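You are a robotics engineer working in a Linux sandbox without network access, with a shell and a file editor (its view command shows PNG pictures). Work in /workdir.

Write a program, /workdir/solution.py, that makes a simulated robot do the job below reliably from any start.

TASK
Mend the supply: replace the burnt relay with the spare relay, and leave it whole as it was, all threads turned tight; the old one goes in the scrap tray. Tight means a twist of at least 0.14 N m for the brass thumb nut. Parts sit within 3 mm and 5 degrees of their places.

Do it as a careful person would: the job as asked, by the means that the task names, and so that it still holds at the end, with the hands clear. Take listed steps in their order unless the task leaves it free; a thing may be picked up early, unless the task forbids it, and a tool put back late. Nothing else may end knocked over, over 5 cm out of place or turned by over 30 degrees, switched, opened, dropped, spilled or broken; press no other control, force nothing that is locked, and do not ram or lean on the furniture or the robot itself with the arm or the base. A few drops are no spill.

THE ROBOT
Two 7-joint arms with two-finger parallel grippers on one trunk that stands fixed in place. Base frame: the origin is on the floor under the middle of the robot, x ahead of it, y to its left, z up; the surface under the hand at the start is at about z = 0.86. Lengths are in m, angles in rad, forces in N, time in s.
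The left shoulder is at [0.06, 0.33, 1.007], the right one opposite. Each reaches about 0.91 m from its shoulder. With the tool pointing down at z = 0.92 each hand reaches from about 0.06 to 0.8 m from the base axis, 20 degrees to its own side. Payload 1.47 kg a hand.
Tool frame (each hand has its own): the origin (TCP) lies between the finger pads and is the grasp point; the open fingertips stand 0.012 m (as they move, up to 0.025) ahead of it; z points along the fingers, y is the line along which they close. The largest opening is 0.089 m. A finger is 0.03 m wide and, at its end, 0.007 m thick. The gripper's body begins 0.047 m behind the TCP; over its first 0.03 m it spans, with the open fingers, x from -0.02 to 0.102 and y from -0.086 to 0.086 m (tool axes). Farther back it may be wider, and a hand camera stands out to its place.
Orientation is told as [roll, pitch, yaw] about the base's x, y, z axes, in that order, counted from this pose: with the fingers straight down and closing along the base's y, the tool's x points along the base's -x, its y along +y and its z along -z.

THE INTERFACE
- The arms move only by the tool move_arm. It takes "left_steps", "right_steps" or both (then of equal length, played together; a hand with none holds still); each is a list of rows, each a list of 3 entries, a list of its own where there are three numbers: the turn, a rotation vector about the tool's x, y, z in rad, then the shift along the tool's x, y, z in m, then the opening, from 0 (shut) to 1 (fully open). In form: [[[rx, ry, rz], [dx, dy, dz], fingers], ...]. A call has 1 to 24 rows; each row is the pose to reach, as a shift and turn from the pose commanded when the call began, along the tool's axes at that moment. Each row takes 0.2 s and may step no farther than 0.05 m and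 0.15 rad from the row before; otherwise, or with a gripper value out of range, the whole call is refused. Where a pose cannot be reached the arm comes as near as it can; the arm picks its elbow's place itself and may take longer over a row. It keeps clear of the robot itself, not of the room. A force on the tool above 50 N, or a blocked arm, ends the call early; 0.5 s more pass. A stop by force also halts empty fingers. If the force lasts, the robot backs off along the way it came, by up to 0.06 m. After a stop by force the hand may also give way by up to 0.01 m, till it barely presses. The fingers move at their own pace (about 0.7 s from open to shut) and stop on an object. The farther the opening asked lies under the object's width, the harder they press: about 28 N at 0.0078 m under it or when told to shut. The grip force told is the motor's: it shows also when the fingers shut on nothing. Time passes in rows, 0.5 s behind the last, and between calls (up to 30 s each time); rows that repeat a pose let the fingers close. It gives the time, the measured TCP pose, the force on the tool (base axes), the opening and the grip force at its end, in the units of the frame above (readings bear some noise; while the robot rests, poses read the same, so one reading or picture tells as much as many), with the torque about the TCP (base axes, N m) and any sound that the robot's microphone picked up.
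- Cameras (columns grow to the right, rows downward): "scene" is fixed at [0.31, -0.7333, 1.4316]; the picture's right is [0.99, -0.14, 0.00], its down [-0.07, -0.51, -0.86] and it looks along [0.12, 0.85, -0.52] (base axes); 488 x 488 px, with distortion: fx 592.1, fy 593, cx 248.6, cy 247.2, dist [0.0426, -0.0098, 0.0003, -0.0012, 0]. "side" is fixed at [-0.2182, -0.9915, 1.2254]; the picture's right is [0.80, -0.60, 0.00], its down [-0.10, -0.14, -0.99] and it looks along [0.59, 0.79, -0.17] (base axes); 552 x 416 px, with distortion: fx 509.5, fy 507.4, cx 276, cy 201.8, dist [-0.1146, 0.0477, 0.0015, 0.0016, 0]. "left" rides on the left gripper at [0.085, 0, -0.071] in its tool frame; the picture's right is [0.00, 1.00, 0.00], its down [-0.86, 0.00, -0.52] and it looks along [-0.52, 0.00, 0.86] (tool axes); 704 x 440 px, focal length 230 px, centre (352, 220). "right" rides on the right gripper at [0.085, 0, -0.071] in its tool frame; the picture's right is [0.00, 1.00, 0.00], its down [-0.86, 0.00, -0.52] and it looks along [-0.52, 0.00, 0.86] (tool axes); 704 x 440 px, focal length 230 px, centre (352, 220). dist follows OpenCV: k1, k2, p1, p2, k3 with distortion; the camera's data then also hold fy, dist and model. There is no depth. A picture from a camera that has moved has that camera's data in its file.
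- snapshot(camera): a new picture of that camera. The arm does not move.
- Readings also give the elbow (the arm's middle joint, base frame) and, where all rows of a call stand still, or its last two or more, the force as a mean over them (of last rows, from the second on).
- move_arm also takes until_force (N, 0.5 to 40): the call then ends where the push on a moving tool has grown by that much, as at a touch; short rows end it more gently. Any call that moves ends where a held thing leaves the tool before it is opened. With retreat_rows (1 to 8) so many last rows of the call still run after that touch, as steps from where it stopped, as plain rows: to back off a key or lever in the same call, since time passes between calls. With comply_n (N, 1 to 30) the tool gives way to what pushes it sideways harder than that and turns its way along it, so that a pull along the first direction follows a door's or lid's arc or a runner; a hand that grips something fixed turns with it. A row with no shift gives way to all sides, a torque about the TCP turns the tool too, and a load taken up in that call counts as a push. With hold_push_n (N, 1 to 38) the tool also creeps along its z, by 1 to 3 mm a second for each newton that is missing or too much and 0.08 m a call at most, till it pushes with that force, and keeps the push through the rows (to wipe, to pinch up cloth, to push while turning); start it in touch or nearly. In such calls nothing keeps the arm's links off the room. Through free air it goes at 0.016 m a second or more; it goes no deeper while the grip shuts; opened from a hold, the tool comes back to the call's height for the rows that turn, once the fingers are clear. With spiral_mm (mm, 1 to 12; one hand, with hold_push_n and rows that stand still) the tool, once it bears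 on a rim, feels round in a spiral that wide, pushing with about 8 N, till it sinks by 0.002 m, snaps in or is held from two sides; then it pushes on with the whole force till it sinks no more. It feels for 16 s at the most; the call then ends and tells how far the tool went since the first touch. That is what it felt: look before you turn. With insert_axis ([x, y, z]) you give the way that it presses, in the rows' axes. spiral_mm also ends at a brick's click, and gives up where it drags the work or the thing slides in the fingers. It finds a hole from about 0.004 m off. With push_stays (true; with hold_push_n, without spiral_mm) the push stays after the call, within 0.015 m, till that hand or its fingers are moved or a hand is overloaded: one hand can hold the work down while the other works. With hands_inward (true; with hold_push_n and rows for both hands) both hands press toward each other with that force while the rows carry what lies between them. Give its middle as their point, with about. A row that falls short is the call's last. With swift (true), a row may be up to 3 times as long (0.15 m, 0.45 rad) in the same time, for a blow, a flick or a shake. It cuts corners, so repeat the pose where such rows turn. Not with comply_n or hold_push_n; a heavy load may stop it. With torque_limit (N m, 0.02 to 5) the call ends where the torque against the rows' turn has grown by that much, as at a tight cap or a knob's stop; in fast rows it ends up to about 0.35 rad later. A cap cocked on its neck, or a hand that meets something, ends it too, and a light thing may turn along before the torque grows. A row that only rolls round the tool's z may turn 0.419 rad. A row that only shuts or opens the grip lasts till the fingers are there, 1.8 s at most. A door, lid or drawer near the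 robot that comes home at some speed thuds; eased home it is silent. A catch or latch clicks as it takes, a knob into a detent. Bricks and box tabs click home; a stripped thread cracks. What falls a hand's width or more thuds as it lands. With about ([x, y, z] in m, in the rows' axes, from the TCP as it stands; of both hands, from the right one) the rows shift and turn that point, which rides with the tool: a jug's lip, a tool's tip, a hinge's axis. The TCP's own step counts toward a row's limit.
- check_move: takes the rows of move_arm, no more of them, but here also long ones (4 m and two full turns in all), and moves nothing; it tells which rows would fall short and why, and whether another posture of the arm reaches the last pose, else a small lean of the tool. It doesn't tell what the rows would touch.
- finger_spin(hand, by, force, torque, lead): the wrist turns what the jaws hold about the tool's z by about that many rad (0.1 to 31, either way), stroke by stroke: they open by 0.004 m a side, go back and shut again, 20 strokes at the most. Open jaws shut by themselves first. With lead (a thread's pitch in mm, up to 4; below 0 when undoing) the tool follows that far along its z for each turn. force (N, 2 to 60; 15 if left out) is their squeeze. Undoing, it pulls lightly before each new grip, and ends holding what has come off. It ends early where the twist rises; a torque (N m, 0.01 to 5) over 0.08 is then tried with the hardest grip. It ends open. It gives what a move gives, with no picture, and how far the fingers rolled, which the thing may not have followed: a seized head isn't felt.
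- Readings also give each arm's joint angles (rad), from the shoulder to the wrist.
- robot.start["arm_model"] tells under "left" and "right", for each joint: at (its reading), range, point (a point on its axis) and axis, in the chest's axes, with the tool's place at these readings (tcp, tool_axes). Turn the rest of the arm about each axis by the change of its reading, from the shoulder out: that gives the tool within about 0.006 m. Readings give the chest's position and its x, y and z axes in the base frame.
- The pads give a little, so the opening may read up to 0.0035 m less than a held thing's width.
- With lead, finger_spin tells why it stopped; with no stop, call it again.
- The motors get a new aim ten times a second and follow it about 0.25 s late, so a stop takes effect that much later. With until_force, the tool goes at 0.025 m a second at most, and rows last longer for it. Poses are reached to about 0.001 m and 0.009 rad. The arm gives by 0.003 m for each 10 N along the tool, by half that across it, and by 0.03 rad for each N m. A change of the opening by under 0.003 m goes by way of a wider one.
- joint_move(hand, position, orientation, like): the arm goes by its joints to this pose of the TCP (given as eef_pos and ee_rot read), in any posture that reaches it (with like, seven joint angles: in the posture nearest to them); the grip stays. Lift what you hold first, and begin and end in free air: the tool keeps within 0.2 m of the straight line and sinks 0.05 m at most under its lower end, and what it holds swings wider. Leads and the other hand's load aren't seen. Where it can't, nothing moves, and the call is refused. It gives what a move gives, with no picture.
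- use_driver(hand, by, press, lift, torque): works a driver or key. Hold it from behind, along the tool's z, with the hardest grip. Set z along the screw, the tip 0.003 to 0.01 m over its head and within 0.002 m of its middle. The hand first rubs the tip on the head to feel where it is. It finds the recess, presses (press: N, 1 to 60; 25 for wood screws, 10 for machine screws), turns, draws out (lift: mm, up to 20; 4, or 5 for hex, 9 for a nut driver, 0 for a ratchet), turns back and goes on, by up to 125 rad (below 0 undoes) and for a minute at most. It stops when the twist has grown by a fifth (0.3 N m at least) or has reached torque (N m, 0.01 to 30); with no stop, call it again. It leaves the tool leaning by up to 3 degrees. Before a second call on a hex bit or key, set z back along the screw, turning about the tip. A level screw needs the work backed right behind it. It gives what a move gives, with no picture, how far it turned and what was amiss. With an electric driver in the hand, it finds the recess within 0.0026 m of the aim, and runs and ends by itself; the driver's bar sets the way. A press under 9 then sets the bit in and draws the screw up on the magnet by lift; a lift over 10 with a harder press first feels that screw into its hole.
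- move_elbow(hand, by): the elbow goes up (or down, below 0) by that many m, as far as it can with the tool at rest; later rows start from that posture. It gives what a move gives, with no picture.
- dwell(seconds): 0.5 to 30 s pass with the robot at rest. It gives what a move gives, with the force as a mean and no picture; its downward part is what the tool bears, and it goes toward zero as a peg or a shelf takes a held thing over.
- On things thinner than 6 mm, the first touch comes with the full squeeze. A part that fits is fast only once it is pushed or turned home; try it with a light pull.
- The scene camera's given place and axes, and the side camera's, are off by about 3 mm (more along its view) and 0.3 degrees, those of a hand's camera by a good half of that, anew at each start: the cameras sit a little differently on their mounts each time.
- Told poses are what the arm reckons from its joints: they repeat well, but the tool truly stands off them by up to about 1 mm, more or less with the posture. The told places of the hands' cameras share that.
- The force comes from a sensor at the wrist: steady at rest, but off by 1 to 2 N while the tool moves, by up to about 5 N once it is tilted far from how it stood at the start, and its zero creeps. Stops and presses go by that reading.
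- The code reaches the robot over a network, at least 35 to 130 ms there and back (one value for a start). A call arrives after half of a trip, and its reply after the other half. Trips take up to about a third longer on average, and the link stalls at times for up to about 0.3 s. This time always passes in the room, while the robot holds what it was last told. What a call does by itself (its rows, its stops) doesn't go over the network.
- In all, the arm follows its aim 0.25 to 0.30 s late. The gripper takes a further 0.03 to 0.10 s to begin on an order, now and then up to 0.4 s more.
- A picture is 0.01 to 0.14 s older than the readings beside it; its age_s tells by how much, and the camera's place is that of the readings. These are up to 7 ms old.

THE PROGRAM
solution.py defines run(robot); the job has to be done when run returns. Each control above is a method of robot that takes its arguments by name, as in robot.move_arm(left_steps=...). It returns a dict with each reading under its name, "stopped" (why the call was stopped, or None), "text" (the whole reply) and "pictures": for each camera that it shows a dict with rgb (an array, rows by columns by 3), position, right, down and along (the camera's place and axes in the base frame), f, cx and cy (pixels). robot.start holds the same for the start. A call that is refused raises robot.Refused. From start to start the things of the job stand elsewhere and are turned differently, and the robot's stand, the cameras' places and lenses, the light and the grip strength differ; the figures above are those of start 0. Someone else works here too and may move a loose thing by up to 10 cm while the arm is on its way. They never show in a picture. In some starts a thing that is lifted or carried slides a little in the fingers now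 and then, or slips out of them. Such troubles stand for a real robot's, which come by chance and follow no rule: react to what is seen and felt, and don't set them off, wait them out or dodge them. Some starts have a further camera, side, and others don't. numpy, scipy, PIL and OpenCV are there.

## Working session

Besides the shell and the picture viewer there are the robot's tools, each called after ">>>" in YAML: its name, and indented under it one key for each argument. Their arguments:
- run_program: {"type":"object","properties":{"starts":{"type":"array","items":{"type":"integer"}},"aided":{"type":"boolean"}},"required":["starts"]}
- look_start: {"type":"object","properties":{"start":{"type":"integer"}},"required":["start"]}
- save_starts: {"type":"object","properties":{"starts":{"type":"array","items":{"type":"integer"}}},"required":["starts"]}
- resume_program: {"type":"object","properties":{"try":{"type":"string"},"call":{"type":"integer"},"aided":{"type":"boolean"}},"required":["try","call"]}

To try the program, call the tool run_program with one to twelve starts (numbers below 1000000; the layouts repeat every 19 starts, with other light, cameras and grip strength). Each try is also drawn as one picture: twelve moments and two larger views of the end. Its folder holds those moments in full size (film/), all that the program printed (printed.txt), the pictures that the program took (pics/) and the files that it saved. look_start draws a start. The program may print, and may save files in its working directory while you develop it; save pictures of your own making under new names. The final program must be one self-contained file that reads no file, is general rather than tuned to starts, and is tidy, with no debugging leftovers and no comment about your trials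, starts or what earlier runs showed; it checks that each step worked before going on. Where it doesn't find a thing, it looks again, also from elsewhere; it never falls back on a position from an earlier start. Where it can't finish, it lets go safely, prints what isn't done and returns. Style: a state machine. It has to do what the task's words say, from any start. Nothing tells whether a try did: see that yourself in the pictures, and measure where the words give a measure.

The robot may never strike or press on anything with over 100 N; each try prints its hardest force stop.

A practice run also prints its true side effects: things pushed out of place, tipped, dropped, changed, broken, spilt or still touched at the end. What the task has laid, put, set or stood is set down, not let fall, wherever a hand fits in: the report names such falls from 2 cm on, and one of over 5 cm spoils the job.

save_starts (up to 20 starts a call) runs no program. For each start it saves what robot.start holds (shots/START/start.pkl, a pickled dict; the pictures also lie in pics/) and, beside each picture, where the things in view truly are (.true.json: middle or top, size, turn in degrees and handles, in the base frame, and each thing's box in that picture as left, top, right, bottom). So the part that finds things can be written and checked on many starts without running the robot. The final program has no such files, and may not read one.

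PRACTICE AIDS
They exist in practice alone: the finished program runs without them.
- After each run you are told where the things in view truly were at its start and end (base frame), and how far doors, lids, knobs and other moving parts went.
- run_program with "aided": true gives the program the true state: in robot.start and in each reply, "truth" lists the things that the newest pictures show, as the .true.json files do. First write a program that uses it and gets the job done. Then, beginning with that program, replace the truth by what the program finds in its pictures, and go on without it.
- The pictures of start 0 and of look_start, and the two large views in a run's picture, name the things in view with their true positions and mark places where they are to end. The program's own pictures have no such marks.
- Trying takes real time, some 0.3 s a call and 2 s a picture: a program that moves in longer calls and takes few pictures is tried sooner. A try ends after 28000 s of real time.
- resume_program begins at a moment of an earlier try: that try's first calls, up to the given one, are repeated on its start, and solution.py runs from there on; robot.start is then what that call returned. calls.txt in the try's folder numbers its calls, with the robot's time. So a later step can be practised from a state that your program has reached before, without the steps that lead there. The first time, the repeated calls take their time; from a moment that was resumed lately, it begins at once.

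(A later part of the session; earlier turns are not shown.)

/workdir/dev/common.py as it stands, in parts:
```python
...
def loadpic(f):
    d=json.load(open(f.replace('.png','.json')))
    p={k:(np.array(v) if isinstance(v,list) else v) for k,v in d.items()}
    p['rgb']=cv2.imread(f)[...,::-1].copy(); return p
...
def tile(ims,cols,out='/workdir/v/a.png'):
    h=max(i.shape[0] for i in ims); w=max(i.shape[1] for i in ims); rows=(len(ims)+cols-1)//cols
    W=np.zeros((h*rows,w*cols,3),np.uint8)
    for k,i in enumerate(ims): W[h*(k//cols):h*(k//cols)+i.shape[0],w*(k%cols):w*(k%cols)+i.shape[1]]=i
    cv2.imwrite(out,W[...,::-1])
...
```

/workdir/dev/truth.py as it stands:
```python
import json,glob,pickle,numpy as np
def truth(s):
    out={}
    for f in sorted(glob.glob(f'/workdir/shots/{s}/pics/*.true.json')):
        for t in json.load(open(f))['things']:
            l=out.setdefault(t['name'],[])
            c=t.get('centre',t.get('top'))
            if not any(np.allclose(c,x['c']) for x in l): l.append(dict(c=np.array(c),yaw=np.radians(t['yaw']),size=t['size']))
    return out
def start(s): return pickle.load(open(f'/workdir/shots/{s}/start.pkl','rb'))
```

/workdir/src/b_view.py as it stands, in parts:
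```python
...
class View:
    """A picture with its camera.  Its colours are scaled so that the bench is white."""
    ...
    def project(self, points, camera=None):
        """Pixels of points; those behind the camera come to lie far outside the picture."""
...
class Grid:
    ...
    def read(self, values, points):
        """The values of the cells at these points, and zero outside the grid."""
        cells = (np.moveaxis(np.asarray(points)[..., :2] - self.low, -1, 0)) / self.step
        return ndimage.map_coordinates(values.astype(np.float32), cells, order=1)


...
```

```bash
cd /workdir && grep -n "===" runs/015_start12/log.txt | head -30; awk '/=== PLUG_SPARE/{c++} c==1||c==2' runs/015_start12/log.txt | cut -c1-280 | head -150
```

```text
1:=== SURVEY t=0 call 0
23:=== UNDO_NUT t=30.6 call 19
72:=== PARK_NUT t=117.3 call 67
87:=== UNDO_NUT t=137.5 call 78
135:=== PARK_NUT t=221.1 call 125
150:=== LIFT_COVER t=241.9 call 136
164:=== PARK_COVER t=256.4 call 148
179:=== PULL_RELAY t=271.9 call 159
197:=== SCRAP_RELAY t=293.8 call 174
213:=== PLUG_SPARE t=314.5 call 188
297:=== PLUG_SPARE t=424.2 call 266
318:=== PLUG_SPARE t=445.3 call 283
339:=== PLUG_SPARE t=465.6 call 300
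360:=== PLUG_SPARE t=486.2 call 317
379:=== PLUG_SPARE t=504.8 call 332
400:=== PLUG_SPARE t=525.3 call 349
=== PLUG_SPARE t=314.5 call 188
    grasp spare relay right [0.0000 0.0000 0.0470 yaw -0.00 tilt 0.00]
  189 t=315.8 joint l {} p=[0.4973, 0.3339, 1.0901] r=[0.002, -0.002, -0.766] F=[0.2, 0.2, 0.2] M=[-0.01, 0.04, 0.0] w=0.042 g=0.0 el=0.3301
  190 t=316.9 joint l {} p=[0.4492, 0.337, 1.1797] r=[0.0, -0.002, -0.743] F=[0.3, -0.2, 0.1] M=[0.03, 0.04, 0.0] w=0.042 g=0.0 el=0.3301
  191 t=318.1 joint l {} p=[0.3997, 0.3397, 1.2693] r=[0.003, -0.003, -0.71] F=[0.4, -0.2, 0.2] M=[0.03, 0.05, 0.0] w=0.042 g=0.0 el=0.3299
  192 t=319.3 move_ r {'n': 1, 'rz': 0.0, 'd': [0.0, 0.0, 0.0], 'o': 35.0} p=[0.4002, -0.3402, 1.2702] r=[0.0, -0.002, 0.714] F=[0.4, 0.2, 0.3] M=[-0.02, 0.05, 0.0] w=0.0352 g=0.1
  193 t=320.4 joint r {} p=[0.4461, -0.2409, 1.2146] r=[0.002, 0.0, 0.993] F=[0.3, 0.4, 0.2] M=[-0.03, 0.03, 0.0] w=0.0352 g=0.0
  194 t=321.5 joint r {} p=[0.4917, -0.1434, 1.1601] r=[0.007, 0.002, 1.199] F=[0.4, 0.3, 0.1] M=[-0.04, 0.03, 0.01] w=0.0352 g=0.0
  195 t=322.8 joint r {} p=[0.5371, -0.0451, 1.1051] r=[0.002, 0.002, 1.354] F=[0.4, 0.1, 0.0] M=[0.01, 0.06, 0.0] w=0.0352 g=0.0
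  196 t=324.5 joint r {} p=[0.5827, 0.0537, 1.0495] r=[0.002, 0.0, 1.473] F=[0.3, 0.3, 0.4] M=[-0.03, 0.04, 0.0] w=0.0352 g=0.0
  198 t=325.6 SNAP#20 right truth {'bench suppl': [([0.645, 0.107, 0.898], -105.0, 0)], 'supply cove': [([0.533, -0.11, 0.871], -135.0, 0)], 'spare relay': [([0.628, -0.198, 0.881], -42.0, 0)], 'brass thumb': [([0.502, 0.178, 0.866], 28.0, 0), ([0.469, 0.05, 0.866], 48.0, 0)], 's
  199 t=328.4 joint r {} p=[0.5986, 0.0648, 1.0106] r=[0.003, 0.002, 2.976] F=[0.4, 0.3, 0.1] M=[-0.03, 0.05, 0.0] w=0.0352 g=0.1
  201 t=329.5 SNAP#21 right truth {'bench suppl': [([0.645, 0.107, 0.898], -105.0, 0)], 'supply cove': [([0.533, -0.11, 0.871], -135.0, 0)], 'spare relay': [([0.628, -0.198, 0.881], -42.0, 0)], 'brass thumb': [([0.502, 0.178, 0.866], 28.0, 0), ([0.469, 0.05, 0.866], 48.0, 0)], 's
  202 t=332.2 joint r {} p=[0.5828, 0.0535, 1.0503] r=[0.002, 0.0, -1.707] F=[0.4, 0.7, 0.3] M=[-0.08, 0.05, 0.0] w=0.0352 g=0.0
  204 t=333.3 SNAP#22 right truth {'bench suppl': [([0.645, 0.107, 0.898], -105.0, 0)], 'supply cove': [([0.533, -0.11, 0.871], -135.0, 0)], 'spare relay': [([0.628, -0.198, 0.881], -42.0, 0)], 'brass thumb': [([0.502, 0.178, 0.866], 28.0, 0), ([0.469, 0.05, 0.866], 48.0, 0)], 's
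  205 t=336.1 joint r {} p=[0.5989, 0.0653, 1.0096] r=[-0.003, 0.002, -0.208] F=[0.4, 0.1, 0.4] M=[-0.01, 0.06, 0.0] w=0.0352 g=0.1
  207 t=337.1 SNAP#23 right truth {'bench suppl': [([0.645, 0.107, 0.898], -105.0, 0)], 'supply cove': [([0.533, -0.11, 0.871], -135.0, 0)], 'spare relay': [([0.628, -0.198, 0.881], -42.0, 0)], 'brass thumb': [([0.502, 0.178, 0.866], 28.0, 0), ([0.469, 0.05, 0.866], 48.0, 0)], 's
    mount right [ 0.33 -1.53 -2.2 ] [-3.8 -2.5  1.4]
  208 t=338.8 move_ r {'n': 1, 'rz': 0.0, 'd': [0.0, 0.0, 0.0], 'o': 42.0} p=[0.5989, 0.0654, 1.0099] r=[-0.003, 0.002, -0.209] F=[0.4, 0.2, 0.4] M=[-0.02, 0.05, 0.01] w=0.042 g=0.0
  209 t=341.1 joint r {} p=[0.6114, -0.0641, 1.0053] r=[0.0, 0.0, -0.44] F=[0.4, 0.4, 0.4] M=[-0.04, 0.03, 0.01] w=0.042 g=0.0
  210 t=342.2 joint r {} p=[0.6243, -0.1953, 0.9996] r=[-0.001, 0.0, -0.705] F=[-0.1, 0.3, 0.4] M=[-0.03, -0.02, 0.01] w=0.042 g=0.0
  212 t=343.3 SNAP#24 right truth {'bench suppl': [([0.645, 0.107, 0.898], -105.0, 0)], 'supply cove': [([0.533, -0.11, 0.871], -135.0, 0)], 'spare relay': [([0.628, -0.198, 0.881], -42.0, 0)], 'brass thumb': [([0.502, 0.178, 0.866], 28.0, 0), ([0.469, 0.05, 0.866], 48.0, 0)], 's
    near THE_SPARE from [0.6247 -0.1957 0.8600 yaw -40.27 tilt 0.00] -> [0.6282 -0.1999 0.8600 yaw -43.06 tilt 0.00] s=0.76 n=56 d=0.29
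  213 t=345.2 move_ r {'n': 1, 'rz': 0.05, 'd': [-6.1, -1.5, -0.0], 'o': 42.0} p=[0.6283, -0.2009, 0.9996] r=[0.0, 0.002, -0.754] F=[0.3, 0.2, 0.1] M=[-0.02, 0.03, 0.0] w=0.042 g=0.0
  214 t=347.6 move_ r {'until_force': 6.0, 'n': 9, 'rz': -0.002, 'd': [0.7, 0.6, 42.6], 'o': 42.0} p=[0.6283, -0.1999, 0.9566] r=[-0.002, 0.002, -0.754] F=[0.6, 0.4, 0.3] M=[-0.04, 0.08, 0.0] w=0.042 g=0.0
  216 t=348.8 SNAP#25 right truth {'bench suppl': [([0.645, 0.107, 0.898], -105.0, 0)], 'supply cove': [([0.533, -0.11, 0.871], -135.0, 0)], 'spare relay': [([0.628, -0.198, 0.881], -42.0, 0)], 'brass thumb': [([0.502, 0.178, 0.866], 28.0, 0), ([0.469, 0.05, 0.866], 48.0, 0)], 's
    near THE_SPARE from [0.6282 -0.1999 0.8600 yaw -43.06 tilt 0.00] -> [0.6283 -0.1996 0.8600 yaw -42.18 tilt 0.00] s=0.80 n=56 d=0.25
  217 t=351.7 move_ r {'until_force': 6.0, 'n': 10, 'rz': -0.018, 'd': [-0.0, 0.1, 45.2], 'o': 42.0} p=[0.6287, -0.2, 0.912] r=[-0.005, -0.007, -0.737] F=[0.4, -0.1, 0.2] M=[0.03, 0.03, 0.0] w=0.042 g=0.1
  218 t=352.6 move_ r {'n': 1, 'rz': -0.001, 'd': [0.6, 0.0, 1.0], 'o': 42.0} p=[0.6284, -0.1994, 0.9114] r=[0.002, 0.0, -0.735] F=[0.3, 0.1, 0.6] M=[0.0, 0.03, 0.0] w=0.042 g=0.0
  219 t=353.4 move_ r {'n': 1, 'rz': 0.001, 'd': [-0.1, -0.2, 2.4], 'o': 42.0} p=[0.6273, -0.1994, 0.9084] r=[0.0, 0.0, -0.735] F=[0.1, 0.2, 0.5] M=[-0.02, 0.01, 0.0] w=0.042 g=0.0
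  220 t=354.3 move_ r {'n': 1, 'rz': 0.001, 'd': [-0.9, 0.5, 1.4], 'o': 42.0} p=[0.6285, -0.2002, 0.9075] r=[0.002, 0.0, -0.736] F=[0.2, 0.2, 0.4] M=[-0.02, 0.01, 0.02] w=0.042 g=0.1
  221 t=355.3 move_ r {'n': 1, 'rz': 0.0, 'd': [0.0, 0.0, 0.0], 'o': 0.0} p=[0.6284, -0.2002, 0.9075] r=[0.0, 0.0, -0.736] F=[0.3, 0.1, 0.5] M=[-0.02, 0.03, 0.02] w=0.028 g=27.7
    free_place spare relay -> [0.4380 -0.0300 0.8600 yaw -0.00 tilt 0.00]
  222 t=357.4 move_ r {'n': 4, 'rz': -0.0, 'd': [0.0, 0.0, -92.5], 'o': 0.0} p=[0.6285, -0.2006, 1.0] r=[0.002, 0.0, -0.736] F=[0.3, -0.1, -0.5] M=[0.03, 0.03, 0.0] w=0.028 g=27.7
  223 t=359.4 joint r {} p=[0.534, -0.1162, 1.0001] r=[-0.002, 0.002, -0.388] F=[0.3, 0.0, -0.1] M=[0.02, 0.03, 0.02] w=0.028 g=28.1
  224 t=360.4 joint r {} p=[0.4385, -0.0307, 0.9994] r=[0.0, 0.0, 0.002] F=[0.3, 0.6, 0.2] M=[-0.06, 0.01, 0.0] w=0.028 g=28.1
  226 t=361.5 SNAP#26 right truth {'bench suppl': [([0.645, 0.107, 0.898], -105.0, 0)], 'supply cove': [([0.533, -0.11, 0.871], -135.0, 0)], 'spare relay': [([0.437, -0.031, 0.973], 0.0, 0)], 'brass thumb': [([0.502, 0.178, 0.866], 28.0, 0), ([0.469, 0.05, 0.866], 48.0, 0)], 'scr
    near THE_SPARE from [0.4386 -0.0305 0.9528 yaw 0.10 tilt 0.00] -> [0.4385 -0.0315 0.9509 yaw 0.11 tilt 0.49] s=1.00 n=23 d=0.24
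    load True in tool [0.0006 -0.0006 0.0494 yaw 0.01 tilt 0.49]
  227 t=366.5 move_ r {'until_force': 6.0, 'n': 17, 'rz': 0.002, 'd': [0.1, 1.5, 82.9], 'o': 0.0} p=[0.4389, -0.0293, 0.9171] r=[0.0, 0.009, 0.002] F=[0.4, 0.4, -0.1] M=[-0.04, 0.05, 0.0] w=0.028 g=28.1
  228 t=369.0 move_ r {'until_force': 3.0, 'n': 10, 'rz': 0.0, 'd': [-0.1, 0.0, 14.0], 'o': 0.0} p=[0.4388, -0.0287, 0.9074] r=[-0.002, 0.009, 0.002] F=[0.3, 0.3, 0.5] M=[-0.04, 0.03, 0.0] w=0.028 g=28.2
      > stopped in row 9 (right hand): the force on the tool changed by as much as was asked; the commanded pose now lies on the row's line, as far along as the tool got
  229 t=370.0 move_ r {'n': 1, 'rz': 0.0, 'd': [0.0, 0.0, 0.0], 'o': 42.0} p=[0.4388, -0.0286, 0.9074] r=[-0.002, 0.009, 0.002] F=[0.1, 0.2, 0.4] M=[-0.02, 0.0, 0.0] w=0.042 g=0.0
  230 t=371.5 move_ r {'n': 4, 'rz': 0.0, 'd': [0.8, -0.2, -92.6], 'o': 42.0} p=[0.4385, -0.0293, 0.9999] r=[0.0, 0.009, 0.002] F=[0.5, 0.2, 0.2] M=[-0.03, 0.07, -0.01] w=0.042 g=0.1
  232 t=372.6 SNAP#27 right truth {'bench suppl': [([0.645, 0.107, 0.898], -105.0, 0)], 'supply cove': [([0.533, -0.11, 0.871], -135.0, 0)], 'spare relay': [([0.436, -0.028, 0.881], 0.0, 0)], 'brass thumb': [([0.502, 0.178, 0.866], 28.0, 0), ([0.469, 0.05, 0.866], 48.0, 0)], 'scr
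    near THE_SPARE from [0.4378 -0.0294 0.8600 yaw 0.11 tilt 0.00] -> [0.4370 -0.0296 0.8600 yaw -0.36 tilt 0.00] s=1.00 n=56 d=0.23
    grasp spare relay left [0.0000 0.0000 0.0470 yaw -0.00 tilt 0.00]
  233 t=376.1 joint r {} p=[0.4262, -0.1325, 1.0902] r=[0.0, 0.0, -1.799] F=[0.2, 0.0, 0.3] M=[0.01, 0.01, 0.0] w=0.042 g=0.1
  234 t=378.8 joint r {} p=[0.4126, -0.2361, 1.1805] r=[0.0, 0.002, 2.62] F=[0.3, 0.5, 0.1] M=[-0.05, 0.03, 0.0] w=0.042 g=0.1
  235 t=381.6 joint r {} p=[0.4002, -0.3397, 1.2699] r=[0.002, -0.005, 0.714] F=[0.3, 0.4, -0.1] M=[-0.04, 0.02, 0.01] w=0.042 g=0.1
  236 t=382.4 move_ l {'n': 1, 'rz': 0.0, 'd': [0.0, 0.0, 0.0], 'o': 42.0} p=[0.3999, 0.3398, 1.2695] r=[0.002, -0.002, -0.71] F=[0.3, -0.1, 0.3] M=[0.02, 0.04, -0.01] w=0.042 g=0.1 el=0.3299
  237 t=384.6 joint l {} p=[0.4097, 0.2472, 1.2019] r=[0.002, 0.0, -2.169] F=[0.5, -0.1, 0.4] M=[0.02, 0.08, 0.0] w=0.042 g=0.1 el=0.3371
  238 t=386.7 joint l {} p=[0.4184, 0.155, 1.1343] r=[-0.002, 0.0, 2.697] F=[0.8, 0.4, -0.2] M=[-0.06, 0.13, 0.01] w=0.042 g=0.1 el=0.3382
  239 t=388.9 joint l {} p=[0.4277, 0.062, 1.0663] r=[-0.002, -0.004, 1.326] F=[0.4, -0.2, 0.5] M=[0.05, 0.07, 0.0] w=0.042 g=0.0 el=0.3131
  240 t=391.1 joint l {} p=[0.4372, -0.0297, 0.9992] r=[0.003, -0.004, -0.012] F=[0.8, 0.5, 0.4] M=[-0.07, 0.11, 0.0] w=0.042 g=0.0 el=0.267
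  242 t=392.2 SNAP#28 left truth {'bench suppl': [([0.645, 0.107, 0.898], -105.0, 0)], 'supply cove': [([0.533, -0.11, 0.871], -135.0, 0)], 'spare relay': [([0.436, -0.028, 0.881], 0.0, 0)], 'brass thumb': [([0.502, 0.178, 0.866], 28.0, 0), ([0.469, 0.05, 0.866], 48.0, 0)], 'scra
    near THE_SPARE from [0.4370 -0.0296 0.8600 yaw -0.36 tilt 0.00] -> [0.4375 -0.0281 0.8600 yaw -0.20 tilt 0.00] s=1.00 n=56 d=0.22
  243 t=394.9 move_ l {'until_force': 6.0, 'n': 9, 'rz': -0.007, 'd': [-0.2, 1.6, 42.6], 'o': 42.0} p=[0.4373, -0.0279, 0.9574] r=[-0.007, 0.007, -0.002] F=[0.4, 0.4, 0.3] M=[-0.07, 0.06, 0.0] w=0.042 g=0.1 el=0.2599
  245 t=396.0 SNAP#29 left truth {'bench suppl': [([0.645, 0.107, 0.898], -105.0, 0)], 'supply cove': [([0.533, -0.11, 0.871], -135.0, 0)], 'spare relay': [([0.436, -0.028, 0.881], 0.0, 0)], 'brass thumb': [([0.502, 0.178, 0.866], 28.0, 0), ([0.469, 0.05, 0.866], 48.0, 0)], 'scra
    near THE_SPARE from [0.4375 -0.0281 0.8600 yaw -0.20 tilt 0.00] -> [0.4375 -0.0279 0.8600 yaw -0.29 tilt 0.00] s=0.97 n=56 d=0.20
  246 t=398.9 move_ l {'until_force': 6.0, 'n': 10, 'rz': 0.003, 'd': [-0.6, 0.5, 45.5], 'o': 42.0} p=[0.4376, -0.0277, 0.9112] r=[0.004, 0.0, -0.001] F=[0.3, 0.0, 0.4] M=[0.0, 0.05, 0.0] w=0.042 g=0.0 el=0.2521
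  247 t=399.8 move_ l {'n': 1, 'rz': 0.004, 'd': [0.1, -0.2, 0.2], 'o': 42.0} p=[0.4377, -0.0278, 0.9117] r=[0.004, 0.0, -0.001] F=[0.2, 0.2, 0.3] M=[-0.02, 0.03, 0.0] w=0.042 g=0.0 el=0.2521
  248 t=400.6 move_ l {'n': 1, 'rz': 0.004, 'd': [0.2, -0.1, 2.7], 'o': 42.0} p=[0.4379, -0.0277, 0.9086] r=[-0.005, -0.002, -0.011] F=[0.3, 0.4, 0.3] M=[-0.06, 0.04, 0.0] w=0.042 g=0.1 el=0.2521
  249 t=401.4 move_ l {'n': 1, 'rz': -0.006, 'd': [0.4, -0.2, 1.6], 'o': 42.0} p=[0.437, -0.0283, 0.9075] r=[0.004, 0.0, -0.002] F=[0.6, 0.3, 0.6] M=[-0.04, 0.07, 0.01] w=0.042 g=0.0 el=0.2511
  250 t=402.7 move_ l {'n': 1, 'rz': 0.0, 'd': [0.0, 0.0, 0.0], 'o': 0.0} p=[0.4374, -0.028, 0.9073] r=[0.004, 0.0, -0.002] F=[0.2, 0.0, 0.5] M=[0.01, 0.04, 0.0] w=0.028 g=28.4 el=0.2511
  251 t=404.1 move_ l {'n': 4, 'rz': -0.0, 'd': [0.0, 0.4, -92.7], 'o': 0.0} p=[0.4364, -0.0275, 0.9993] r=[0.004, 0.0, -0.002] F=[0.2, 0.5, -0.3] M=[-0.07, 0.04, 0.0] w=0.028 g=27.8 el=0.2659
  252 t=406.3 joint l {} p=[0.5443, 0.0388, 1.0105] r=[0.0, 0.004, 0.679] F=[0.1, 0.1, 0.2] M=[-0.01, 0.03, 0.0] w=0.028 g=27.5 el=0.259
  253 t=407.8 joint l {} p=[0.6535, 0.1051, 1.0199] r=[0.0, 0.004, 1.315] F=[0.0, 0.0, 0.0] M=[0.01, 0.02, 0.0] w=0.028 g=27.8 el=0.2551
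  255 t=408.9 SNAP#30 left truth {'bench suppl': [([0.645, 0.107, 0.898], -105.0, 0)], 'supply cove': [([0.533, -0.11, 0.871], -135.0, 0)], 'spare relay': [([0.653, 0.104, 0.993], 75.0, 0)], 'brass thumb': [([0.502, 0.178, 0.866], 28.0, 0), ([0.469, 0.05, 0.866], 48.0, 0)], 'scra
    near THE_CASE from [0.6537 0.1053 0.8594 yaw 75.09 tilt 0.18] -> [0.6539 0.1052 0.8596 yaw 75.10 tilt 0.21] s=0.98 n=133 d=0.08
  257 t=410.2 SNAP#31 left truth {'bench suppl': [([0.645, 0.107, 0.898], -105.0, 0)], 'supply cove': [([0.533, -0.11, 0.871], -135.0, 0)], 'spare relay': [([0.653, 0.104, 0.993], 75.0, 0)], 'brass thumb': [([0.502, 0.178, 0.866], 28.0, 0), ([0.469, 0.05, 0.866], 48.0, 0)], 'scra
    near THE_SPARE from [0.6537 0.1049 0.9729 yaw 75.06 tilt 0.32] -> NONE
    load False in tool [-0.0001 -0.0001 0.0473 yaw 0.17 tilt 0.23]
  258 t=411.4 move_ l {'n': 2, 'rz': -0.001, 'd': [35.7, -0.3, 20.3], 'o': 0.0} p=[0.6447, 0.0703, 0.999] r=[0.004, -0.005, 1.314] F=[0.6, 0.3, 0.3] M=[-0.05, 0.08, 0.0] w=0.028 g=28.3 el=0.242
  259 t=414.6 move_ l {'until_force': 6.0, 'n': 13, 'rz': 0.0, 'd': [0.3, -0.3, 62.0], 'o': 0.0} p=[0.6446, 0.0702, 0.938] r=[0.01, -0.002, 1.314] F=[0.1, 0.1, -0.1] M=[-0.01, 0.02, 0.01] w=0.028 g=27.7 el=0.2429
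  260 t=415.5 move_ l {'n': 1, 'rz': 0.0, 'd': [-0.1, -0.1, 3.0], 'o': 0.0} p=[0.6445, 0.0703, 0.9346] r=[-0.002, 0.004, 1.314] F=[0.0, 0.2, 0.4] M=[-0.02, -0.01, 0.01] w=0.028 g=28.6 el=0.2451
  261 t=416.3 move_ l {'n': 1, 'rz': 0.0, 'd': [-0.1, -0.2, 1.6], 'o': 0.0} p=[0.6446, 0.0703, 0.9335] r=[0.011, -0.002, 1.314] F=[0.3, 0.3, 0.3] M=[-0.04, 0.04, -0.01] w=0.028 g=27.7 el=0.2431
  262 t=417.1 move_ l {'n': 1, 'rz': 0.0, 'd': [-0.0, -0.2, 2.5], 'o': 0.0} p=[0.6445, 0.0705, 0.9307] r=[0.0, 0.003, 1.314] F=[0.1, 0.3, 0.1] M=[-0.04, 0.02, -0.01] w=0.028 g=28.4 el=0.2439
  263 t=418.9 move_ l {'until_force': 3.0, 'n': 10, 'rz': 0.0, 'd': [-0.0, 0.0, 14.0], 'o': 0.0} p=[0.6452, 0.0706, 0.9264] r=[-0.002, 0.003, 1.314] F=[1.0, 0.1, 1.0] M=[-0.04, 0.02, 0.01] w=0.028 g=28.6 el=0.2438
      > stopped in row 6 (left hand): the force on the tool changed by as much as was asked; the commanded pose now lies on the row's line, as far along as the tool got
  264 t=421.6 move_ l {'hold_push_n': 20.0, 'n': 10, 'rz': 0.0, 'd': [0.0, 0.0, 0.0], 'o': 0.0} p=[0.6451, 0.0709, 0.9257] r=[-0.005, 0.004, 1.314] F=[-8.5, 4.3, 19.6] M=[0.15, 0.34, 0.0] w=0.028 g=28.3 el=0.2453
  265 t=422.4 move_ l {'n': 1, 'rz': -0.0, 'd': [0.0, -0.0, -5.9], 'o': 0.0} p=[0.645, 0.0709, 0.9256] r=[-0.003, 0.004, 1.314] F=[-4.4, 2.5, 11.1] M=[0.06, 0.19, 0.0] w=0.028 g=27.1 el=0.2453
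  266 t=424.2 move_ l {'n': 6, 'rz': 0.0, 'd': [0.1, -0.0, -15.0], 'o': 0.0} p=[0.6447, 0.0696, 0.9322] r=[-0.002, 0.003, 1.315] F=[0.5, 0.0, -0.1] M=[0.01, 0.08, 0.0] w=0.028 g=27.6 el=0.2453
PLUG_SPARE: the spare relay did not go into its socket.
=== PLUG_SPARE t=424.2 call 266
  267 t=426.3 move_ l {'n': 3, 'rz': 0.0, 'd': [0.2, -0.1, -67.8], 'o': 0.0} p=[0.6451, 0.0698, 0.9999] r=[-0.002, 0.003, 1.315] F=[0.3, 0.0, 0.0] M=[0.01, 0.04, 0.0] w=0.028 g=28.0 el=0.2453
  268 t=427.2 joint l {} p=[0.6532, 0.1042, 1.0198] r=[0.005, 0.0, 1.314] F=[0.1, -0.2, -0.6] M=[0.02, 0.04, 0.01] w=0.028 g=28.3 el=0.2561
  270 t=428.3 SNAP#32 left truth {'bench suppl': [([0.645, 0.107, 0.898], -105.0, 0)], 'supply cove': [([0.533, -0.11, 0.871], -135.0, 0)], 'spare relay': [([0.654, 0.104, 0.993], 75.0, 0)], 'brass thumb': [([0.502, 0.178, 0.866], 28.0, 0), ([0.469, 0.05, 0.866], 48.0, 0)], 'scra
    near THE_CASE from [0.6539 0.1052 0.8596 yaw 75.10 tilt 0.21] -> [0.6540 0.1051 0.8596 yaw 75.07 tilt 0.18] s=0.98 n=133 d=0.08
  272 t=429.6 SNAP#33 left truth {'bench suppl': [([0.645, 0.107, 0.898], -105.0, 0)], 'supply cove': [([0.533, -0.11, 0.871], -135.0, 0)], 'spare relay': [([0.654, 0.104, 0.993], 75.0, 0)], 'brass thumb': [([0.502, 0.178, 0.866], 28.0, 0), ([0.469, 0.05, 0.866], 48.0, 0)], 'scra
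    near THE_SPARE from [0.6543 0.1052 0.9727 yaw 75.23 tilt 0.08] -> NONE
    load False in tool [-0.0001 -0.0001 0.0473 yaw 0.17 tilt 0.23]
  273 t=431.0 move_ l {'n': 2, 'rz': 0.003, 'd': [36.1, 0.4, 20.0], 'o': 0.0} p=[0.6444, 0.0697, 0.9999] r=[0.002, 0.003, 1.307] F=[0.5, 0.4, 0.0] M=[-0.06, 0.08, -0.01] w=0.028 g=28.1 el=0.2452
  274 t=434.3 move_ l {'until_force': 6.0, 'n': 13, 'rz': -0.006, 'd': [-0.8, -0.4, 62.9], 'o': 0.0} p=[0.6447, 0.0706, 0.9361] r=[0.003, 0.004, 1.316] F=[0.4, -0.1, 0.2] M=[0.02, 0.06, 0.0] w=0.028 g=27.7 el=0.246
  275 t=435.1 move_ l {'n': 1, 'rz': 0.003, 'd': [0.3, -0.2, 1.1], 'o': 0.0} p=[0.6448, 0.0705, 0.9362] r=[0.007, -0.005, 1.316] F=[0.4, 0.1, -0.2] M=[-0.02, 0.06, 0.0] w=0.028 g=28.1 el=0.245
  276 t=435.9 move_ l {'n': 1, 'rz': 0.003, 'd': [0.3, -0.1, 3.2], 'o': 0.0} p=[0.645, 0.0706, 0.9327] r=[0.007, -0.005, 1.316] F=[0.5, 0.3, 0.1] M=[-0.05, 0.08, 0.0] w=0.028 g=28.2 el=0.245
  277 t=436.8 move_ l {'n': 1, 'rz': 0.003, 'd': [0.4, 0.0, 1.7], 'o': 0.0} p=[0.6451, 0.0693, 0.931] r=[0.004, 0.004, 1.307] F=[0.2, 0.3, 0.2] M=[-0.05, 0.02, 0.0] w=0.028 g=28.0 el=0.246
  278 t=437.6 move_ l {'n': 1, 'rz': -0.006, 'd': [-0.8, 0.5, -0.0], 'o': 0.0} p=[0.6451, 0.0708, 0.9315] r=[0.003, 0.004, 1.316] F=[0.3, 0.3, -0.1] M=[-0.03, 0.05, 0.0] w=0.028 g=27.7 el=0.2461
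  279 t=438.5 move_ l {'n': 1, 'rz': 0.003, 'd': [0.6, 0.1, 0.5], 'o': 0.0} p=[0.645, 0.0707, 0.9301] r=[0.003, 0.004, 1.316] F=[0.4, 0.1, 0.0] M=[-0.01, 0.06, 0.0] w=0.028 g=27.8 el=0.246
  280 t=440.2 move_ l {'until_force': 3.0, 'n': 10, 'rz': 0.0, 'd': [-0.1, -0.0, 14.0], 'o': 0.0} p=[0.6448, 0.0709, 0.9264] r=[0.003, 0.002, 1.316] F=[1.3, -0.1, -0.2] M=[0.0, -0.03, 0.0] w=0.028 g=28.3 el=0.246
      > stopped in row 6 (left hand): the force on the tool changed by as much as was asked; the commanded pose now lies on the row's line, as far along as the tool got
  281 t=442.8 move_ l {'hold_push_n': 20.0, 'n': 10, 'rz': 0.0, 'd': [0.0, 0.0, 0.0], 'o': 0.0} p=[0.6449, 0.0706, 0.9257] r=[-0.002, -0.005, 1.314] F=[-8.5, 4.7, 19.7] M=[0.09, 0.36, -0.03] w=0.028 g=28.3 el=0.2462
  282 t=443.7 move_ l {'n': 1, 'rz': -0.0, 'd': [-0.0, -0.0, -5.9], 'o': 0.0} p=[0.6447, 0.0706, 0.9256] r=[-0.002, -0.005, 1.314] F=[-5.3, 2.9, 12.5] M=[0.1, 0.29, -0.01] w=0.028 g=28.0 el=0.246
  283 t=445.3 move_ l {'n': 5, 'rz': -0.0, 'd': [-0.1, -0.0, -15.0], 'o': 0.0} p=[0.6449, 0.0704, 0.931] r=[0.002, -0.005, 1.314] F=[0.4, 0.5, -0.7] M=[-0.06, 0.06, 0.0] w=0.028 g=28.4 el=0.246
PLUG_SPARE: the spare relay did not go into its socket.
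```

```bash
cd /workdir && sed -n 179,212p runs/015_start12/log.txt | cut -c1-900; tail -3 runs/015_start12/log.txt | cut -c1-1200; cat runs/015_start12/printed.txt | tail -30; ls runs/015_start12/pics | head -80
```

```text
=== PULL_RELAY t=271.9 call 159
  160 t=273.9 joint l {} p=[0.5749, 0.0035, 1.0195] r=[-0.002, -0.002, 1.826] F=[0.2, -0.2, 0.3] M=[0.04, 0.03, 0.0] w=0.0285 g=0.1 el=0.2311
  161 t=275.8 joint l {} p=[0.6155, 0.1158, 1.0403] r=[-0.002, 0.003, 2.885] F=[0.1, 0.0, 0.6] M=[0.01, 0.02, 0.01] w=0.0285 g=0.0 el=0.2679
  163 t=276.9 SNAP#15 left truth {'bench suppl': [([0.645, 0.107, 0.898], -105.0, 0)], 'supply cove': [([0.533, -0.11, 0.871], -135.0, 0)], 'spare relay': [([0.628, -0.198, 0.881], -42.0, 0)], 'brass thumb': [([0.502, 0.178, 0.866], 28.0, 0), ([0.469, 0.05, 0.866], 48.0, 0)], 'scrap tray': [([0.549, 0.33, 0.875], -90.0, 0)], 'burnt relay': [([0.644, 0.07, 0.894], -105.0, 0)]}
    near THE_CASE from [0.6541 0.1053 0.8599 yaw 75.14 tilt 0.10] -> [0.6538 0.1053 0.8597 yaw 75.10 tilt 0.19] s=1.00 n=190 d=0.10
    grasp burnt relay left [0.0000 0.0000 0.0470 yaw -0.00 tilt 0.00]
  164 t=278.1 move_ l {'n': 1, 'rz': 0.0, 'd': [0.0, 0.0, 0.0], 'o': 42.0} p=[0.6154, 0.1153, 1.04] r=[-0.002, 0.004, 2.882] F=[0.2, 0.0, 0.6] M=[0.01, 0.03, 0.0] w=0.0425 g=0.1 el=0.2679
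  165 t=280.7 joint l {} p=[0.6539, 0.1054, 1.0202] r=[0.002, 0.002, 1.309] F=[0.1, -0.2, 0.6] M=[0.02, 0.01, 0.0] w=0.0425 g=0.1 el=0.2568
  167 t=281.8 SNAP#16 left truth {'bench suppl': [([0.645, 0.107, 0.898], -105.0, 0)], 'supply cove': [([0.533, -0.11, 0.871], -135.0, 0)], 'spare relay': [([0.628, -0.198, 0.881], -42.0, 0)], 'brass thumb': [([0.502, 0.178, 0.866], 28.0, 0), ([0.469, 0.05, 0.866], 48.0, 0)], 'scrap tray': [([0.549, 0.33, 0.875], -90.0, 0)], 'burnt relay': [([0.644, 0.07, 0.894], -105.0, 0)]}
    near THE_CASE from [0.6538 0.1053 0.8597 yaw 75.10 tilt 0.19] -> [0.6537 0.1053 0.8594 yaw 75.09 tilt 0.18] s=0.95 n=142 d=0.08
  168 t=283.1 move_ l {'n': 2, 'rz': 0.001, 'd': [36.2, 0.1, 0.0], 'o': 42.0} p=[0.645, 0.0705, 1.0195] r=[0.002, 0.0, 1.312] F=[0.2, 0.0, 0.6] M=[0.01, 0.03, 0.0] w=0.0425 g=0.0 el=0.244
  169 t=287.6 move_ l {'until_force': 6.0, 'n': 19, 'rz': 0.002, 'd': [0.2, 0.3, 93.8], 'o': 42.0} p=[0.6445, 0.0699, 0.926] r=[-0.004, -0.003, 1.311] F=[0.4, -0.2, 0.5] M=[0.04, 0.07, 0.0] w=0.0425 g=0.1 el=0.2469
  170 t=288.4 move_ l {'n': 1, 'rz': 0.001, 'd': [-0.5, 0.2, 1.3], 'o': 42.0} p=[0.6442, 0.0715, 0.9244] r=[0.005, 0.0, 1.311] F=[0.2, -0.4, 0.5] M=[0.06, 0.03, 0.01] w=0.0425 g=0.1 el=0.2471
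  171 t=289.2 move_ l {'n': 1, 'rz': 0.001, 'd': [0.9, -0.6, 1.7], 'o': 42.0} p=[0.6445, 0.0698, 0.9234] r=[-0.009, 0.005, 1.311] F=[0.3, -0.2, 0.6] M=[0.04, 0.06, 0.0] w=0.0425 g=0.0 el=0.2481
  172 t=290.1 move_ l {'n': 1, 'rz': 0.001, 'd': [-0.7, 0.2, 2.7], 'o': 42.0} p=[0.6446, 0.0698, 0.9204] r=[0.003, 0.0, 1.311] F=[0.4, -0.2, 0.4] M=[0.02, 0.06, 0.0] w=0.0425 g=0.1 el=0.246
  173 t=291.3 move_ l {'n': 1, 'rz': 0.0, 'd': [0.0, 0.0, 0.0], 'o': 0.0} p=[0.6442, 0.0699, 0.9207] r=[0.005, 0.0, 1.311] F=[-2.3, 0.4, 1.4] M=[0.09, 0.03, 0.0] w=0.028 g=27.7 el=0.2469
  174 t=293.8 move_ l {'n': 9, 'rz': -0.0, 'd': [-0.0, 0.1, -16.0], 'o': 0.0} p=[0.645, 0.0705, 0.9368] r=[0.003, 0.0, 1.311] F=[0.2, -0.6, -0.2] M=[0.1, 0.04, 0.0] w=0.028 g=28.1 el=0.247
      > heard: pop
=== SCRAP_RELAY t=293.8 call 174
  175 t=295.2 move_ l {'n': 3, 'rz': -0.0, 'd': [-0.0, 0.2, -63.2], 'o': 0.0} p=[0.6447, 0.07, 0.9996] r=[0.003, 0.0, 1.311] F=[0.0, -0.4, -0.1] M=[0.06, 0.01, 0.0] w=0.028 g=27.8 el=0.2471
  176 t=298.1 joint l {} p=[0.5956, 0.1984, 1.0038] r=[0.0, 0.002, -2.907] F=[0.7, -0.3, 0.3] M=[0.05, 0.11, 0.01] w=0.028 g=28.4 el=0.2978
  177 t=301.1 joint l {} p=[0.5463, 0.3265, 1.0092] r=[0.007, 0.0, -0.789] F=[0.2, -0.6, 0.1] M=[0.1, 0.03, 0.0] w=0.028 g=28.0 el=0.3281
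  179 t=302.1 SNAP#17 left truth {'bench suppl': [([0.645, 0.107, 0.898], -105.0, 0)], 'supply cove': [([0.533, -0.11, 0.871], -135.0, 0)], 'spare relay': [([0.628, -0.198, 0.881], -42.0, 0)], 'brass thumb': [([0.502, 0.178, 0.866], 28.0, 0), ([0.469, 0.05, 0.866], 48.0, 0)], 'scrap tray': [([0.549, 0.33, 0.875], -90.0, 0)], 'burnt relay': [([0.547, 0.327, 0.983], 135.0, 1)]}
    near THE_TRAY from [0.5467 0.3261 0.8600 yaw 90.01 tilt 0.00] -> [0.5468 0.3305 0.8600 yaw 89.80 tilt 0.00] s=0.65 n=50 d=0.32
  180 t=303.2 move_ l {'n': 1, 'rz': 0.003, 'd': [3.2, 3.1, 9.4], 'o': 0.0} p=[0.5464, 0.3311, 1.0002] r=[0.002, 0.004, -0.789] F=[0.5, -0.2, 0.3] M=[0.03, 0.09, 0.01] w=0.028 g=28.1 el=0.329
  182 t=304.3 SNAP#18 left truth {'bench suppl': [([0.645, 0.107, 0.898], -105.0, 0)], 'supply cove': [([0.533, -0.11, 0.871], -135.0, 0)], 'spare relay': [([0.628, -0.198, 0.881], -42.0, 0)], 'brass thumb': [([0.502, 0.178, 0.866], 28.0, 0), ([0.469, 0.05, 0.866], 48.0, 0)], 'scrap tray': [([0.549, 0.33, 0.875], -90.0, 0)], 'burnt relay': [([0.546, 0.331, 0.974], 135.0, 1)]}
    near THE_BURNT from [0.5465 0.3306 0.9531 yaw -45.12 tilt 0.29] -> NONE
    load False in tool [-0.0006 -0.0004 0.0470 yaw 0.03 tilt 0.29]
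  183 t=308.6 move_ l {'until_force': 6.0, 'n': 17, 'rz': -0.002, 'd': [-0.4, -0.2, 81.1], 'o': 0.0} p=[0.5464, 0.3312, 0.919] r=[0.007, -0.002, -0.787] F=[0.3, -0.3, -0.2] M=[0.06, 0.04, 0.0] w=0.028 g=28.1 el=0.3261
  184 t=311.0 move_ l {'until_force': 3.0, 'n': 10, 'rz': -0.0, 'd': [0.0, -0.1, 14.0], 'o': 0.0} p=[0.5472, 0.3312, 0.9109] r=[0.007, -0.002, -0.787] F=[0.5, -0.3, 0.7] M=[0.03, 0.06, 0.0] w=0.028 g=28.1 el=0.3259
      > stopped in row 9 (left hand): the force on the tool changed by as much as was asked; the commanded pose now lies on the row's line, as far along as the tool got
  185 t=312.0 move_ l {'n': 1, 'rz': 0.0, 'd': [0.0, 0.0, 0.0], 'o': 42.0} p=[0.5472, 0.3312, 0.9109] r=[0.007, -0.002, -0.787] F=[0.2, -0.3, 0.4] M=[0.04, 0.04, 0.0] w=0.042 g=0.1 el=0.3259
  186 t=313.4 move_ l {'n': 3, 'rz': -0.0, 'd': [-0.2, 0.6, -89.1], 'o': 42.0} p=[0.5465, 0.3306, 0.9999] r=[0.009, -0.002, -0.787] F=[0.2, -0.5, 0.4] M=[0.08, 0.04, 0.01] w=0.042 g=0.0 el=0.3289
  188 t=314.5 SNAP#19 left truth {'bench suppl': [([0.645, 0.107, 0.898], -105.0, 0)], 'supply cove': [([0.533, -0.11, 0.871], -135.0, 0)], 'spare relay': [([0.628, -0.198, 0.881], -42.0, 0)], 'brass thumb': [([0.502, 0.178, 0.866], 28.0, 0), ([0.469, 0.05, 0.866], 48.0, 0)], 'scrap tray': [([0.549, 0.33, 0.875], -90.0, 0)], 'burnt relay': [([0.548, 0.331, 0.885], 135.0, 0)]}
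  371 t=556.8 joint l {} p=[0.4002, 0.3404, 1.2702] r=[-0.004, -0.002, -0.715] F=[0.2, -0.3, -0.2] M=[0.05, 0.03, 0.01] w=0.028 g=28.1 el=0.3299
finished [('cover', 'LOOSE'), ('nut', 'LOOSE'), ('nut', 'LOOSE'), ('burnt relay', 'SCRAPPED'), ('spare relay', 'HELD'), ('scrap tray', 'LOOSE')] 0
END 556.8 {'bench supply case': [([0.645, 0.107, 0.898], -105.0, 0)], 'supply cover': [([0.533, -0.11, 0.871], -135.0, 0)], 'spare relay': [([0.4, 0.341, 1.243], -41.0, 1)], 'brass thumb nut': [([0.502, 0.178, 0.866], 28.0, 0), ([0.469, 0.05, 0.866], 48.0, 0)], 'scrap tray': [([0.549, 0.33, 0.875], -90.0, 0)], 'burnt relay': [([0.548, 0.331, 0.885], 135.0, 0)], 'orange desoldering pump': [([0.885, -0.434, 0.874], -82.0, 0)], 'grey banana plug': [([0.796, -0.553, 0.864], -90.0, 11)]}
t=424.2 PLUG_SPARE: the spare relay did not go into its socket.
t=445.3 PLUG_SPARE: the spare relay did not go into its socket.
t=465.6 PLUG_SPARE: the spare relay did not go into its socket.
t=486.2 PLUG_SPARE: the spare relay did not go into its socket.
t=504.8 PLUG_SPARE: the spare relay did not go into its socket.
t=525.3 PLUG_SPARE: the spare relay did not go into its socket.
t=547.7 PLUG_SPARE: the spare relay did not go into its socket.
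t=556.8 finished [('cover', 'LOOSE'), ('nut', 'LOOSE'), ('nut', 'LOOSE'), ('burnt relay', 'SCRAPPED'), ('spare relay', 'HELD'), ('scrap tray', 'LOOSE')] 0
000_left.json
000_left.png
000_right.json
000_right.png
000_scene.json
000_scene.png
000_side.json
000_side.png
011_left.json
011_left.png
014_left.json
014_left.png
018_left.json
018_left.png
021_left.json
021_left.png
024_left.json
024_left.png
029_left.json
029_left.png
091_left.json
091_left.png
098_left.json
098_left.png
104_left.json
104_left.png
160_left.json
160_left.png
167_left.json
167_left.png
172_left.json
172_left.png
185_left.json
185_left.png
192_left.json
192_left.png
196_left.json
196_left.png
201_left.json
201_left.png
214_left.json
214_left.png
217_left.json
217_left.png
224_left.json
224_left.png
234_right.json
234_right.png
237_right.json
237_right.png
241_right.json
241_right.png
244_right.json
244_right.png
249_right.json
249_right.png
253_right.json
253_right.png
264_right.json
264_right.png
271_right.json
271_right.png
282_left.json
282_left.png
285_left.json
285_left.png
295_left.json
295_left.png
297_left.json
297_left.png
311_left.json
311_left.png
313_left.json
313_left.png
329_left.json
329_left.png
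331_left.json
331_left.png
347_left.json
347_left.png
```

```bash
cd /workdir && cat dev/common.py; cat dev/mont.py; grep -n "burnt\|spare" runs/0{05,06,07,08,09,10,11,12}_start*/printed.txt | cut -c1-250 | head -40
```

```text
import glob,json,pickle,sys,os,time
for _f in sorted(glob.glob('/workdir/src/[a-d]_*.py')): exec(compile(open(_f).read(),_f,'exec'))
sys.path.insert(0,'/workdir/dev')
from truth import truth,start
CAM=np.eye(4); CAM[:3,:3]=np.array([[0,1,0],[-0.8561,0,-0.5168],[-0.5168,0,0.8561]]).T; CAM[:3,3]=(0.0851,0,-0.071)
def loadpic(f):
    d=json.load(open(f.replace('.png','.json')))
    p={k:(np.array(v) if isinstance(v,list) else v) for k,v in d.items()}
    p['rgb']=cv2.imread(f)[...,::-1].copy(); return p
def mkview(p,opening=None,mount=None):
    if opening is None: return View(p)
    v=View(p); return View(p,mount,opening,v.told@inverse(CAM))
def fview(f,opening=0.0888,mount=None):
    if not f.startswith('/'): f='/workdir/runs/'+f
    return mkview(loadpic(f),opening if ('left' in f or 'right' in f) else None,mount)
def sviews(s):
    st=start(s); return {k:mkview(p,0.0888 if k in HANDS else None) for k,p in st['pictures'].items()}
def u8(rgb,g=170): return np.clip(rgb*g,0,255).astype(np.uint8)
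def tile(ims,cols,out='/workdir/v/a.png'):
    h=max(i.shape[0] for i in ims); w=max(i.shape[1] for i in ims); rows=(len(ims)+cols-1)//cols
    W=np.zeros((h*rows,w*cols,3),np.uint8)
    for k,i in enumerate(ims): W[h*(k//cols):h*(k//cols)+i.shape[0],w*(k%cols):w*(k%cols)+i.shape[1]]=i
    cv2.imwrite(out,W[...,::-1])
def draw(v,shape,where,scale=3,margin=25,g=0.7):
    pts,pix,nor,ton,w=shape.outline(v,where)
    allp=v.project(carry(where,shape.edges.point)); H,W=v.clear.shape
    l,t=np.clip(allp.min(0)-margin,0,[W-10,H-10]).astype(int); r,b=np.clip(allp.max(0)+margin,[l+10,t+10],[W,H]).astype(int)
    im=cv2.resize(u8(np.maximum(v.rgb[t:b,l:r],0)**g),None,fx=scale,fy=scale,interpolation=cv2.INTER_CUBIC)
    _,found,_,_,trust,off=shape.match(v,where,2.5)
    for p,f,tr,o in zip(pix,found,trust,off):
        q=((p-(l,t)+0.5)*scale-0.5); cv2.circle(im,tuple(np.round(q*8).astype(int)),9,(0,255,0) if tr>0.5 and abs(o)<1 else (255,0,0),-1,cv2.LINE_AA,3)
    return im
def show(T): return f"{T[0,3]:.4f} {T[1,3]:.4f} {T[2,3]:.4f} yaw {np.degrees(yaw_of(T)):.2f} tilt {np.degrees(tilt_of(T)):.2f}"
import sys,glob
from PIL import Image, ImageDraw
# mont.py out cols scale crop(l,t,r,b or -) files...
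out,cols,scale,crop=sys.argv[1],int(sys.argv[2]),float(sys.argv[3]),sys.argv[4]
fs=sys.argv[5:]
ims=[]
for f in fs:
    im=Image.open(f).convert('RGB')
    if crop!='-': im=im.crop(tuple(int(x) for x in crop.split(',')))
    im=im.resize((int(im.width*scale),int(im.height*scale)),Image.BICUBIC)
    ImageDraw.Draw(im).text((3,3),'/'.join(f.split('/')[-3::2]),fill=(0,255,255))
    ims.append(im)
w=max(i.width for i in ims);h=max(i.height for i in ims)
W=Image.new('RGB',(w*cols,h*((len(ims)+cols-1)//cols)))
for k,i in enumerate(ims): W.paste(i,(w*(k%cols),h*(k//cols)))
W.save(out)
runs/006_start0/printed.txt:104:   truth burnt relay [0.486, -0.109, 0.894] -112.0 0 [0.874, 0.915]
runs/007_start0/printed.txt:5:   truth burnt relay [0.486, -0.109, 0.894] -112.0 0 [0.874, 0.915]
runs/007_start0/printed.txt:7:   truth burnt relay [0.486, -0.109, 0.894] -112.0 0 [0.874, 0.915]
runs/007_start0/printed.txt:9:   truth burnt relay [0.486, -0.109, 0.895] -112.0 0 [0.874, 0.915]
runs/007_start0/printed.txt:11:   truth burnt relay [0.486, -0.109, 0.897] -112.0 0 [0.876, 0.917]
runs/007_start0/printed.txt:14:   truth burnt relay [0.486, -0.108, 0.902] -112.0 0 [0.881, 0.923]
runs/007_start0/printed.txt:16:   truth burnt relay [0.486, -0.108, 0.902] -112.0 0 [0.882, 0.923]
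runs/007_start0/printed.txt:18:   truth burnt relay [0.486, -0.109, 0.904] -112.0 0 [0.883, 0.925]
runs/007_start0/printed.txt:20:   truth burnt relay [0.486, -0.109, 0.906] -112.0 0 [0.885, 0.927]
runs/007_start0/printed.txt:22:   truth burnt relay [0.486, -0.109, 0.966] -112.0 0 [0.945, 0.987]
runs/007_start0/printed.txt:30:   truth burnt relay [0.4, -0.228, 0.881] -111.0 0 [0.86, 0.901]
runs/008_start0/printed.txt:5:   truth spare relay [0.47, -0.222, 0.961] 164.0 0 [0.94, 0.982]
runs/008_start0/printed.txt:7:   truth spare relay [0.486, -0.108, 0.96] -112.0 0 [0.939, 0.981]
runs/008_start0/printed.txt:11:   truth spare relay [0.487, -0.107, 0.901] -112.0 0 [0.88, 0.922]
runs/008_start0/printed.txt:17:   truth spare relay [0.487, -0.106, 0.901] -112.0 0 [0.88, 0.922]
runs/008_start0/printed.txt:23:   truth spare relay [0.486, -0.109, 0.899] -112.0 1 [0.878, 0.92]
runs/008_start0/printed.txt:29:   truth spare relay [0.486, -0.109, 0.9] -113.0 1 [0.879, 0.921]
runs/008_start0/printed.txt:35:   truth spare relay [0.486, -0.109, 0.899] -112.0 0 [0.879, 0.92]
runs/008_start0/printed.txt:41:   truth spare relay [0.488, -0.11, 0.901] -112.0 0 [0.88, 0.922]
runs/008_start0/printed.txt:47:   truth spare relay [0.484, -0.108, 0.9] -112.0 0 [0.879, 0.92]
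runs/008_start0/printed.txt:53:   truth spare relay [0.487, -0.109, 0.9] -112.0 1 [0.879, 0.921]
runs/008_start0/printed.txt:59:   truth spare relay [0.484, -0.108, 0.9] -112.0 1 [0.879, 0.92]
runs/008_start0/printed.txt:65:   truth spare relay [0.487, -0.109, 0.9] -112.0 0 [0.879, 0.921]
runs/008_start0/printed.txt:71:   truth spare relay [0.485, -0.109, 0.9] -112.0 0 [0.879, 0.92]
runs/008_start0/printed.txt:77:   truth spare relay [0.486, -0.109, 0.9] -112.0 0 [0.879, 0.92]
runs/008_start0/printed.txt:83:   truth spare relay [0.486, -0.109, 0.9] -112.0 0 [0.879, 0.92]
runs/008_start0/printed.txt:85:   truth spare relay [0.486, -0.108, 0.9] -112.0 1 [0.879, 0.92]
runs/008_start0/printed.txt:87:   truth spare relay [0.486, -0.109, 0.9] -112.0 0 [0.879, 0.92]
runs/008_start0/printed.txt:89:   truth spare relay [0.486, -0.109, 0.899] -112.0 1 [0.878, 0.92]
runs/008_start0/printed.txt:91:   truth spare relay [0.486, -0.109, 0.899] -112.0 0 [0.878, 0.92]
runs/008_start0/printed.txt:93:   truth spare relay [0.486, -0.109, 0.898] -112.0 1 [0.877, 0.919]
runs/008_start0/printed.txt:95:   truth spare relay [0.486, -0.109, 0.898] -112.0 0 [0.877, 0.919]
runs/008_start0/printed.txt:97:   truth spare relay [0.486, -0.109, 0.897] -112.0 1 [0.877, 0.918]
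runs/008_start0/printed.txt:99:   truth spare relay [0.486, -0.109, 0.897] -112.0 0 [0.876, 0.918]
runs/008_start0/printed.txt:102:   truth spare relay [0.486, -0.109, 0.894] -112.0 1 [0.873, 0.915]
runs/009_start0/printed.txt:4:   truth spare relay [0.486, -0.109, 0.894] -112.0 1 [0.873, 0.915]
```

```bash
cd /workdir && cat > /tmp/a.py <<'E'
exec(open('/workdir/dev/common.py').read())
def crop(f,pt,half,scale=8,g=0.6):
    p=loadpic('/workdir/runs/'+f); v=View(p); u,w=v.project(np.array([pt]))[0].round().astype(int)
    im=p['rgb'][max(0,w-half):w+half,max(0,u-half):u+half]
    im=(255*(im/255.)**g).astype(np.uint8)
    return cv2.resize(im,None,fx=scale,fy=scale,interpolation=cv2.INTER_CUBIC)
ims=[crop('015_start12/pics/185_left.png',(0.644,0.07,0.90),36),crop('015_start12/pics/192_left.png',(0.644,0.07,0.90),36),crop('015_start12/pics/295_left.png',(0.644,0.07,0.88),36),
crop('015_start12/pics/249_right.png',(0.628,-0.198,0.885),36),crop('015_start12/pics/253_right.png',(0.628,-0.198,0.885),36),crop('015_start12/pics/264_right.png',(0.437,-0.031,0.975),36),
crop('015_start12/pics/285_left.png',(0.436,-0.028,0.885),36),crop('015_start12/pics/234_right.png',(0.644,0.07,0.88),36),crop('015_start12/pics/241_right.png',(0.644,0.07,0.88),36)]
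tile(ims,3)
E
python3 /tmp/a.py; ls runs/008_start0/pics runs/007_start0/pics runs/006_start0/pics | grep png
```

```text
065_right.png
067_right.png
077_right.png
080_right.png
083_right.png
085_right.png
089_right.png
092_right.png
098_right.png
102_right.png
106_right.png
109_right.png
112_right.png
114_right.png
118_right.png
120_right.png
131_right.png
134_left.png
135_scene.png
143_right.png
146_right.png
151_right.png
154_right.png
157_right.png
162_right.png
165_right.png
169_right.png
171_right.png
176_right.png
179_right.png
182_right.png
249_right.png
261_right.png
```

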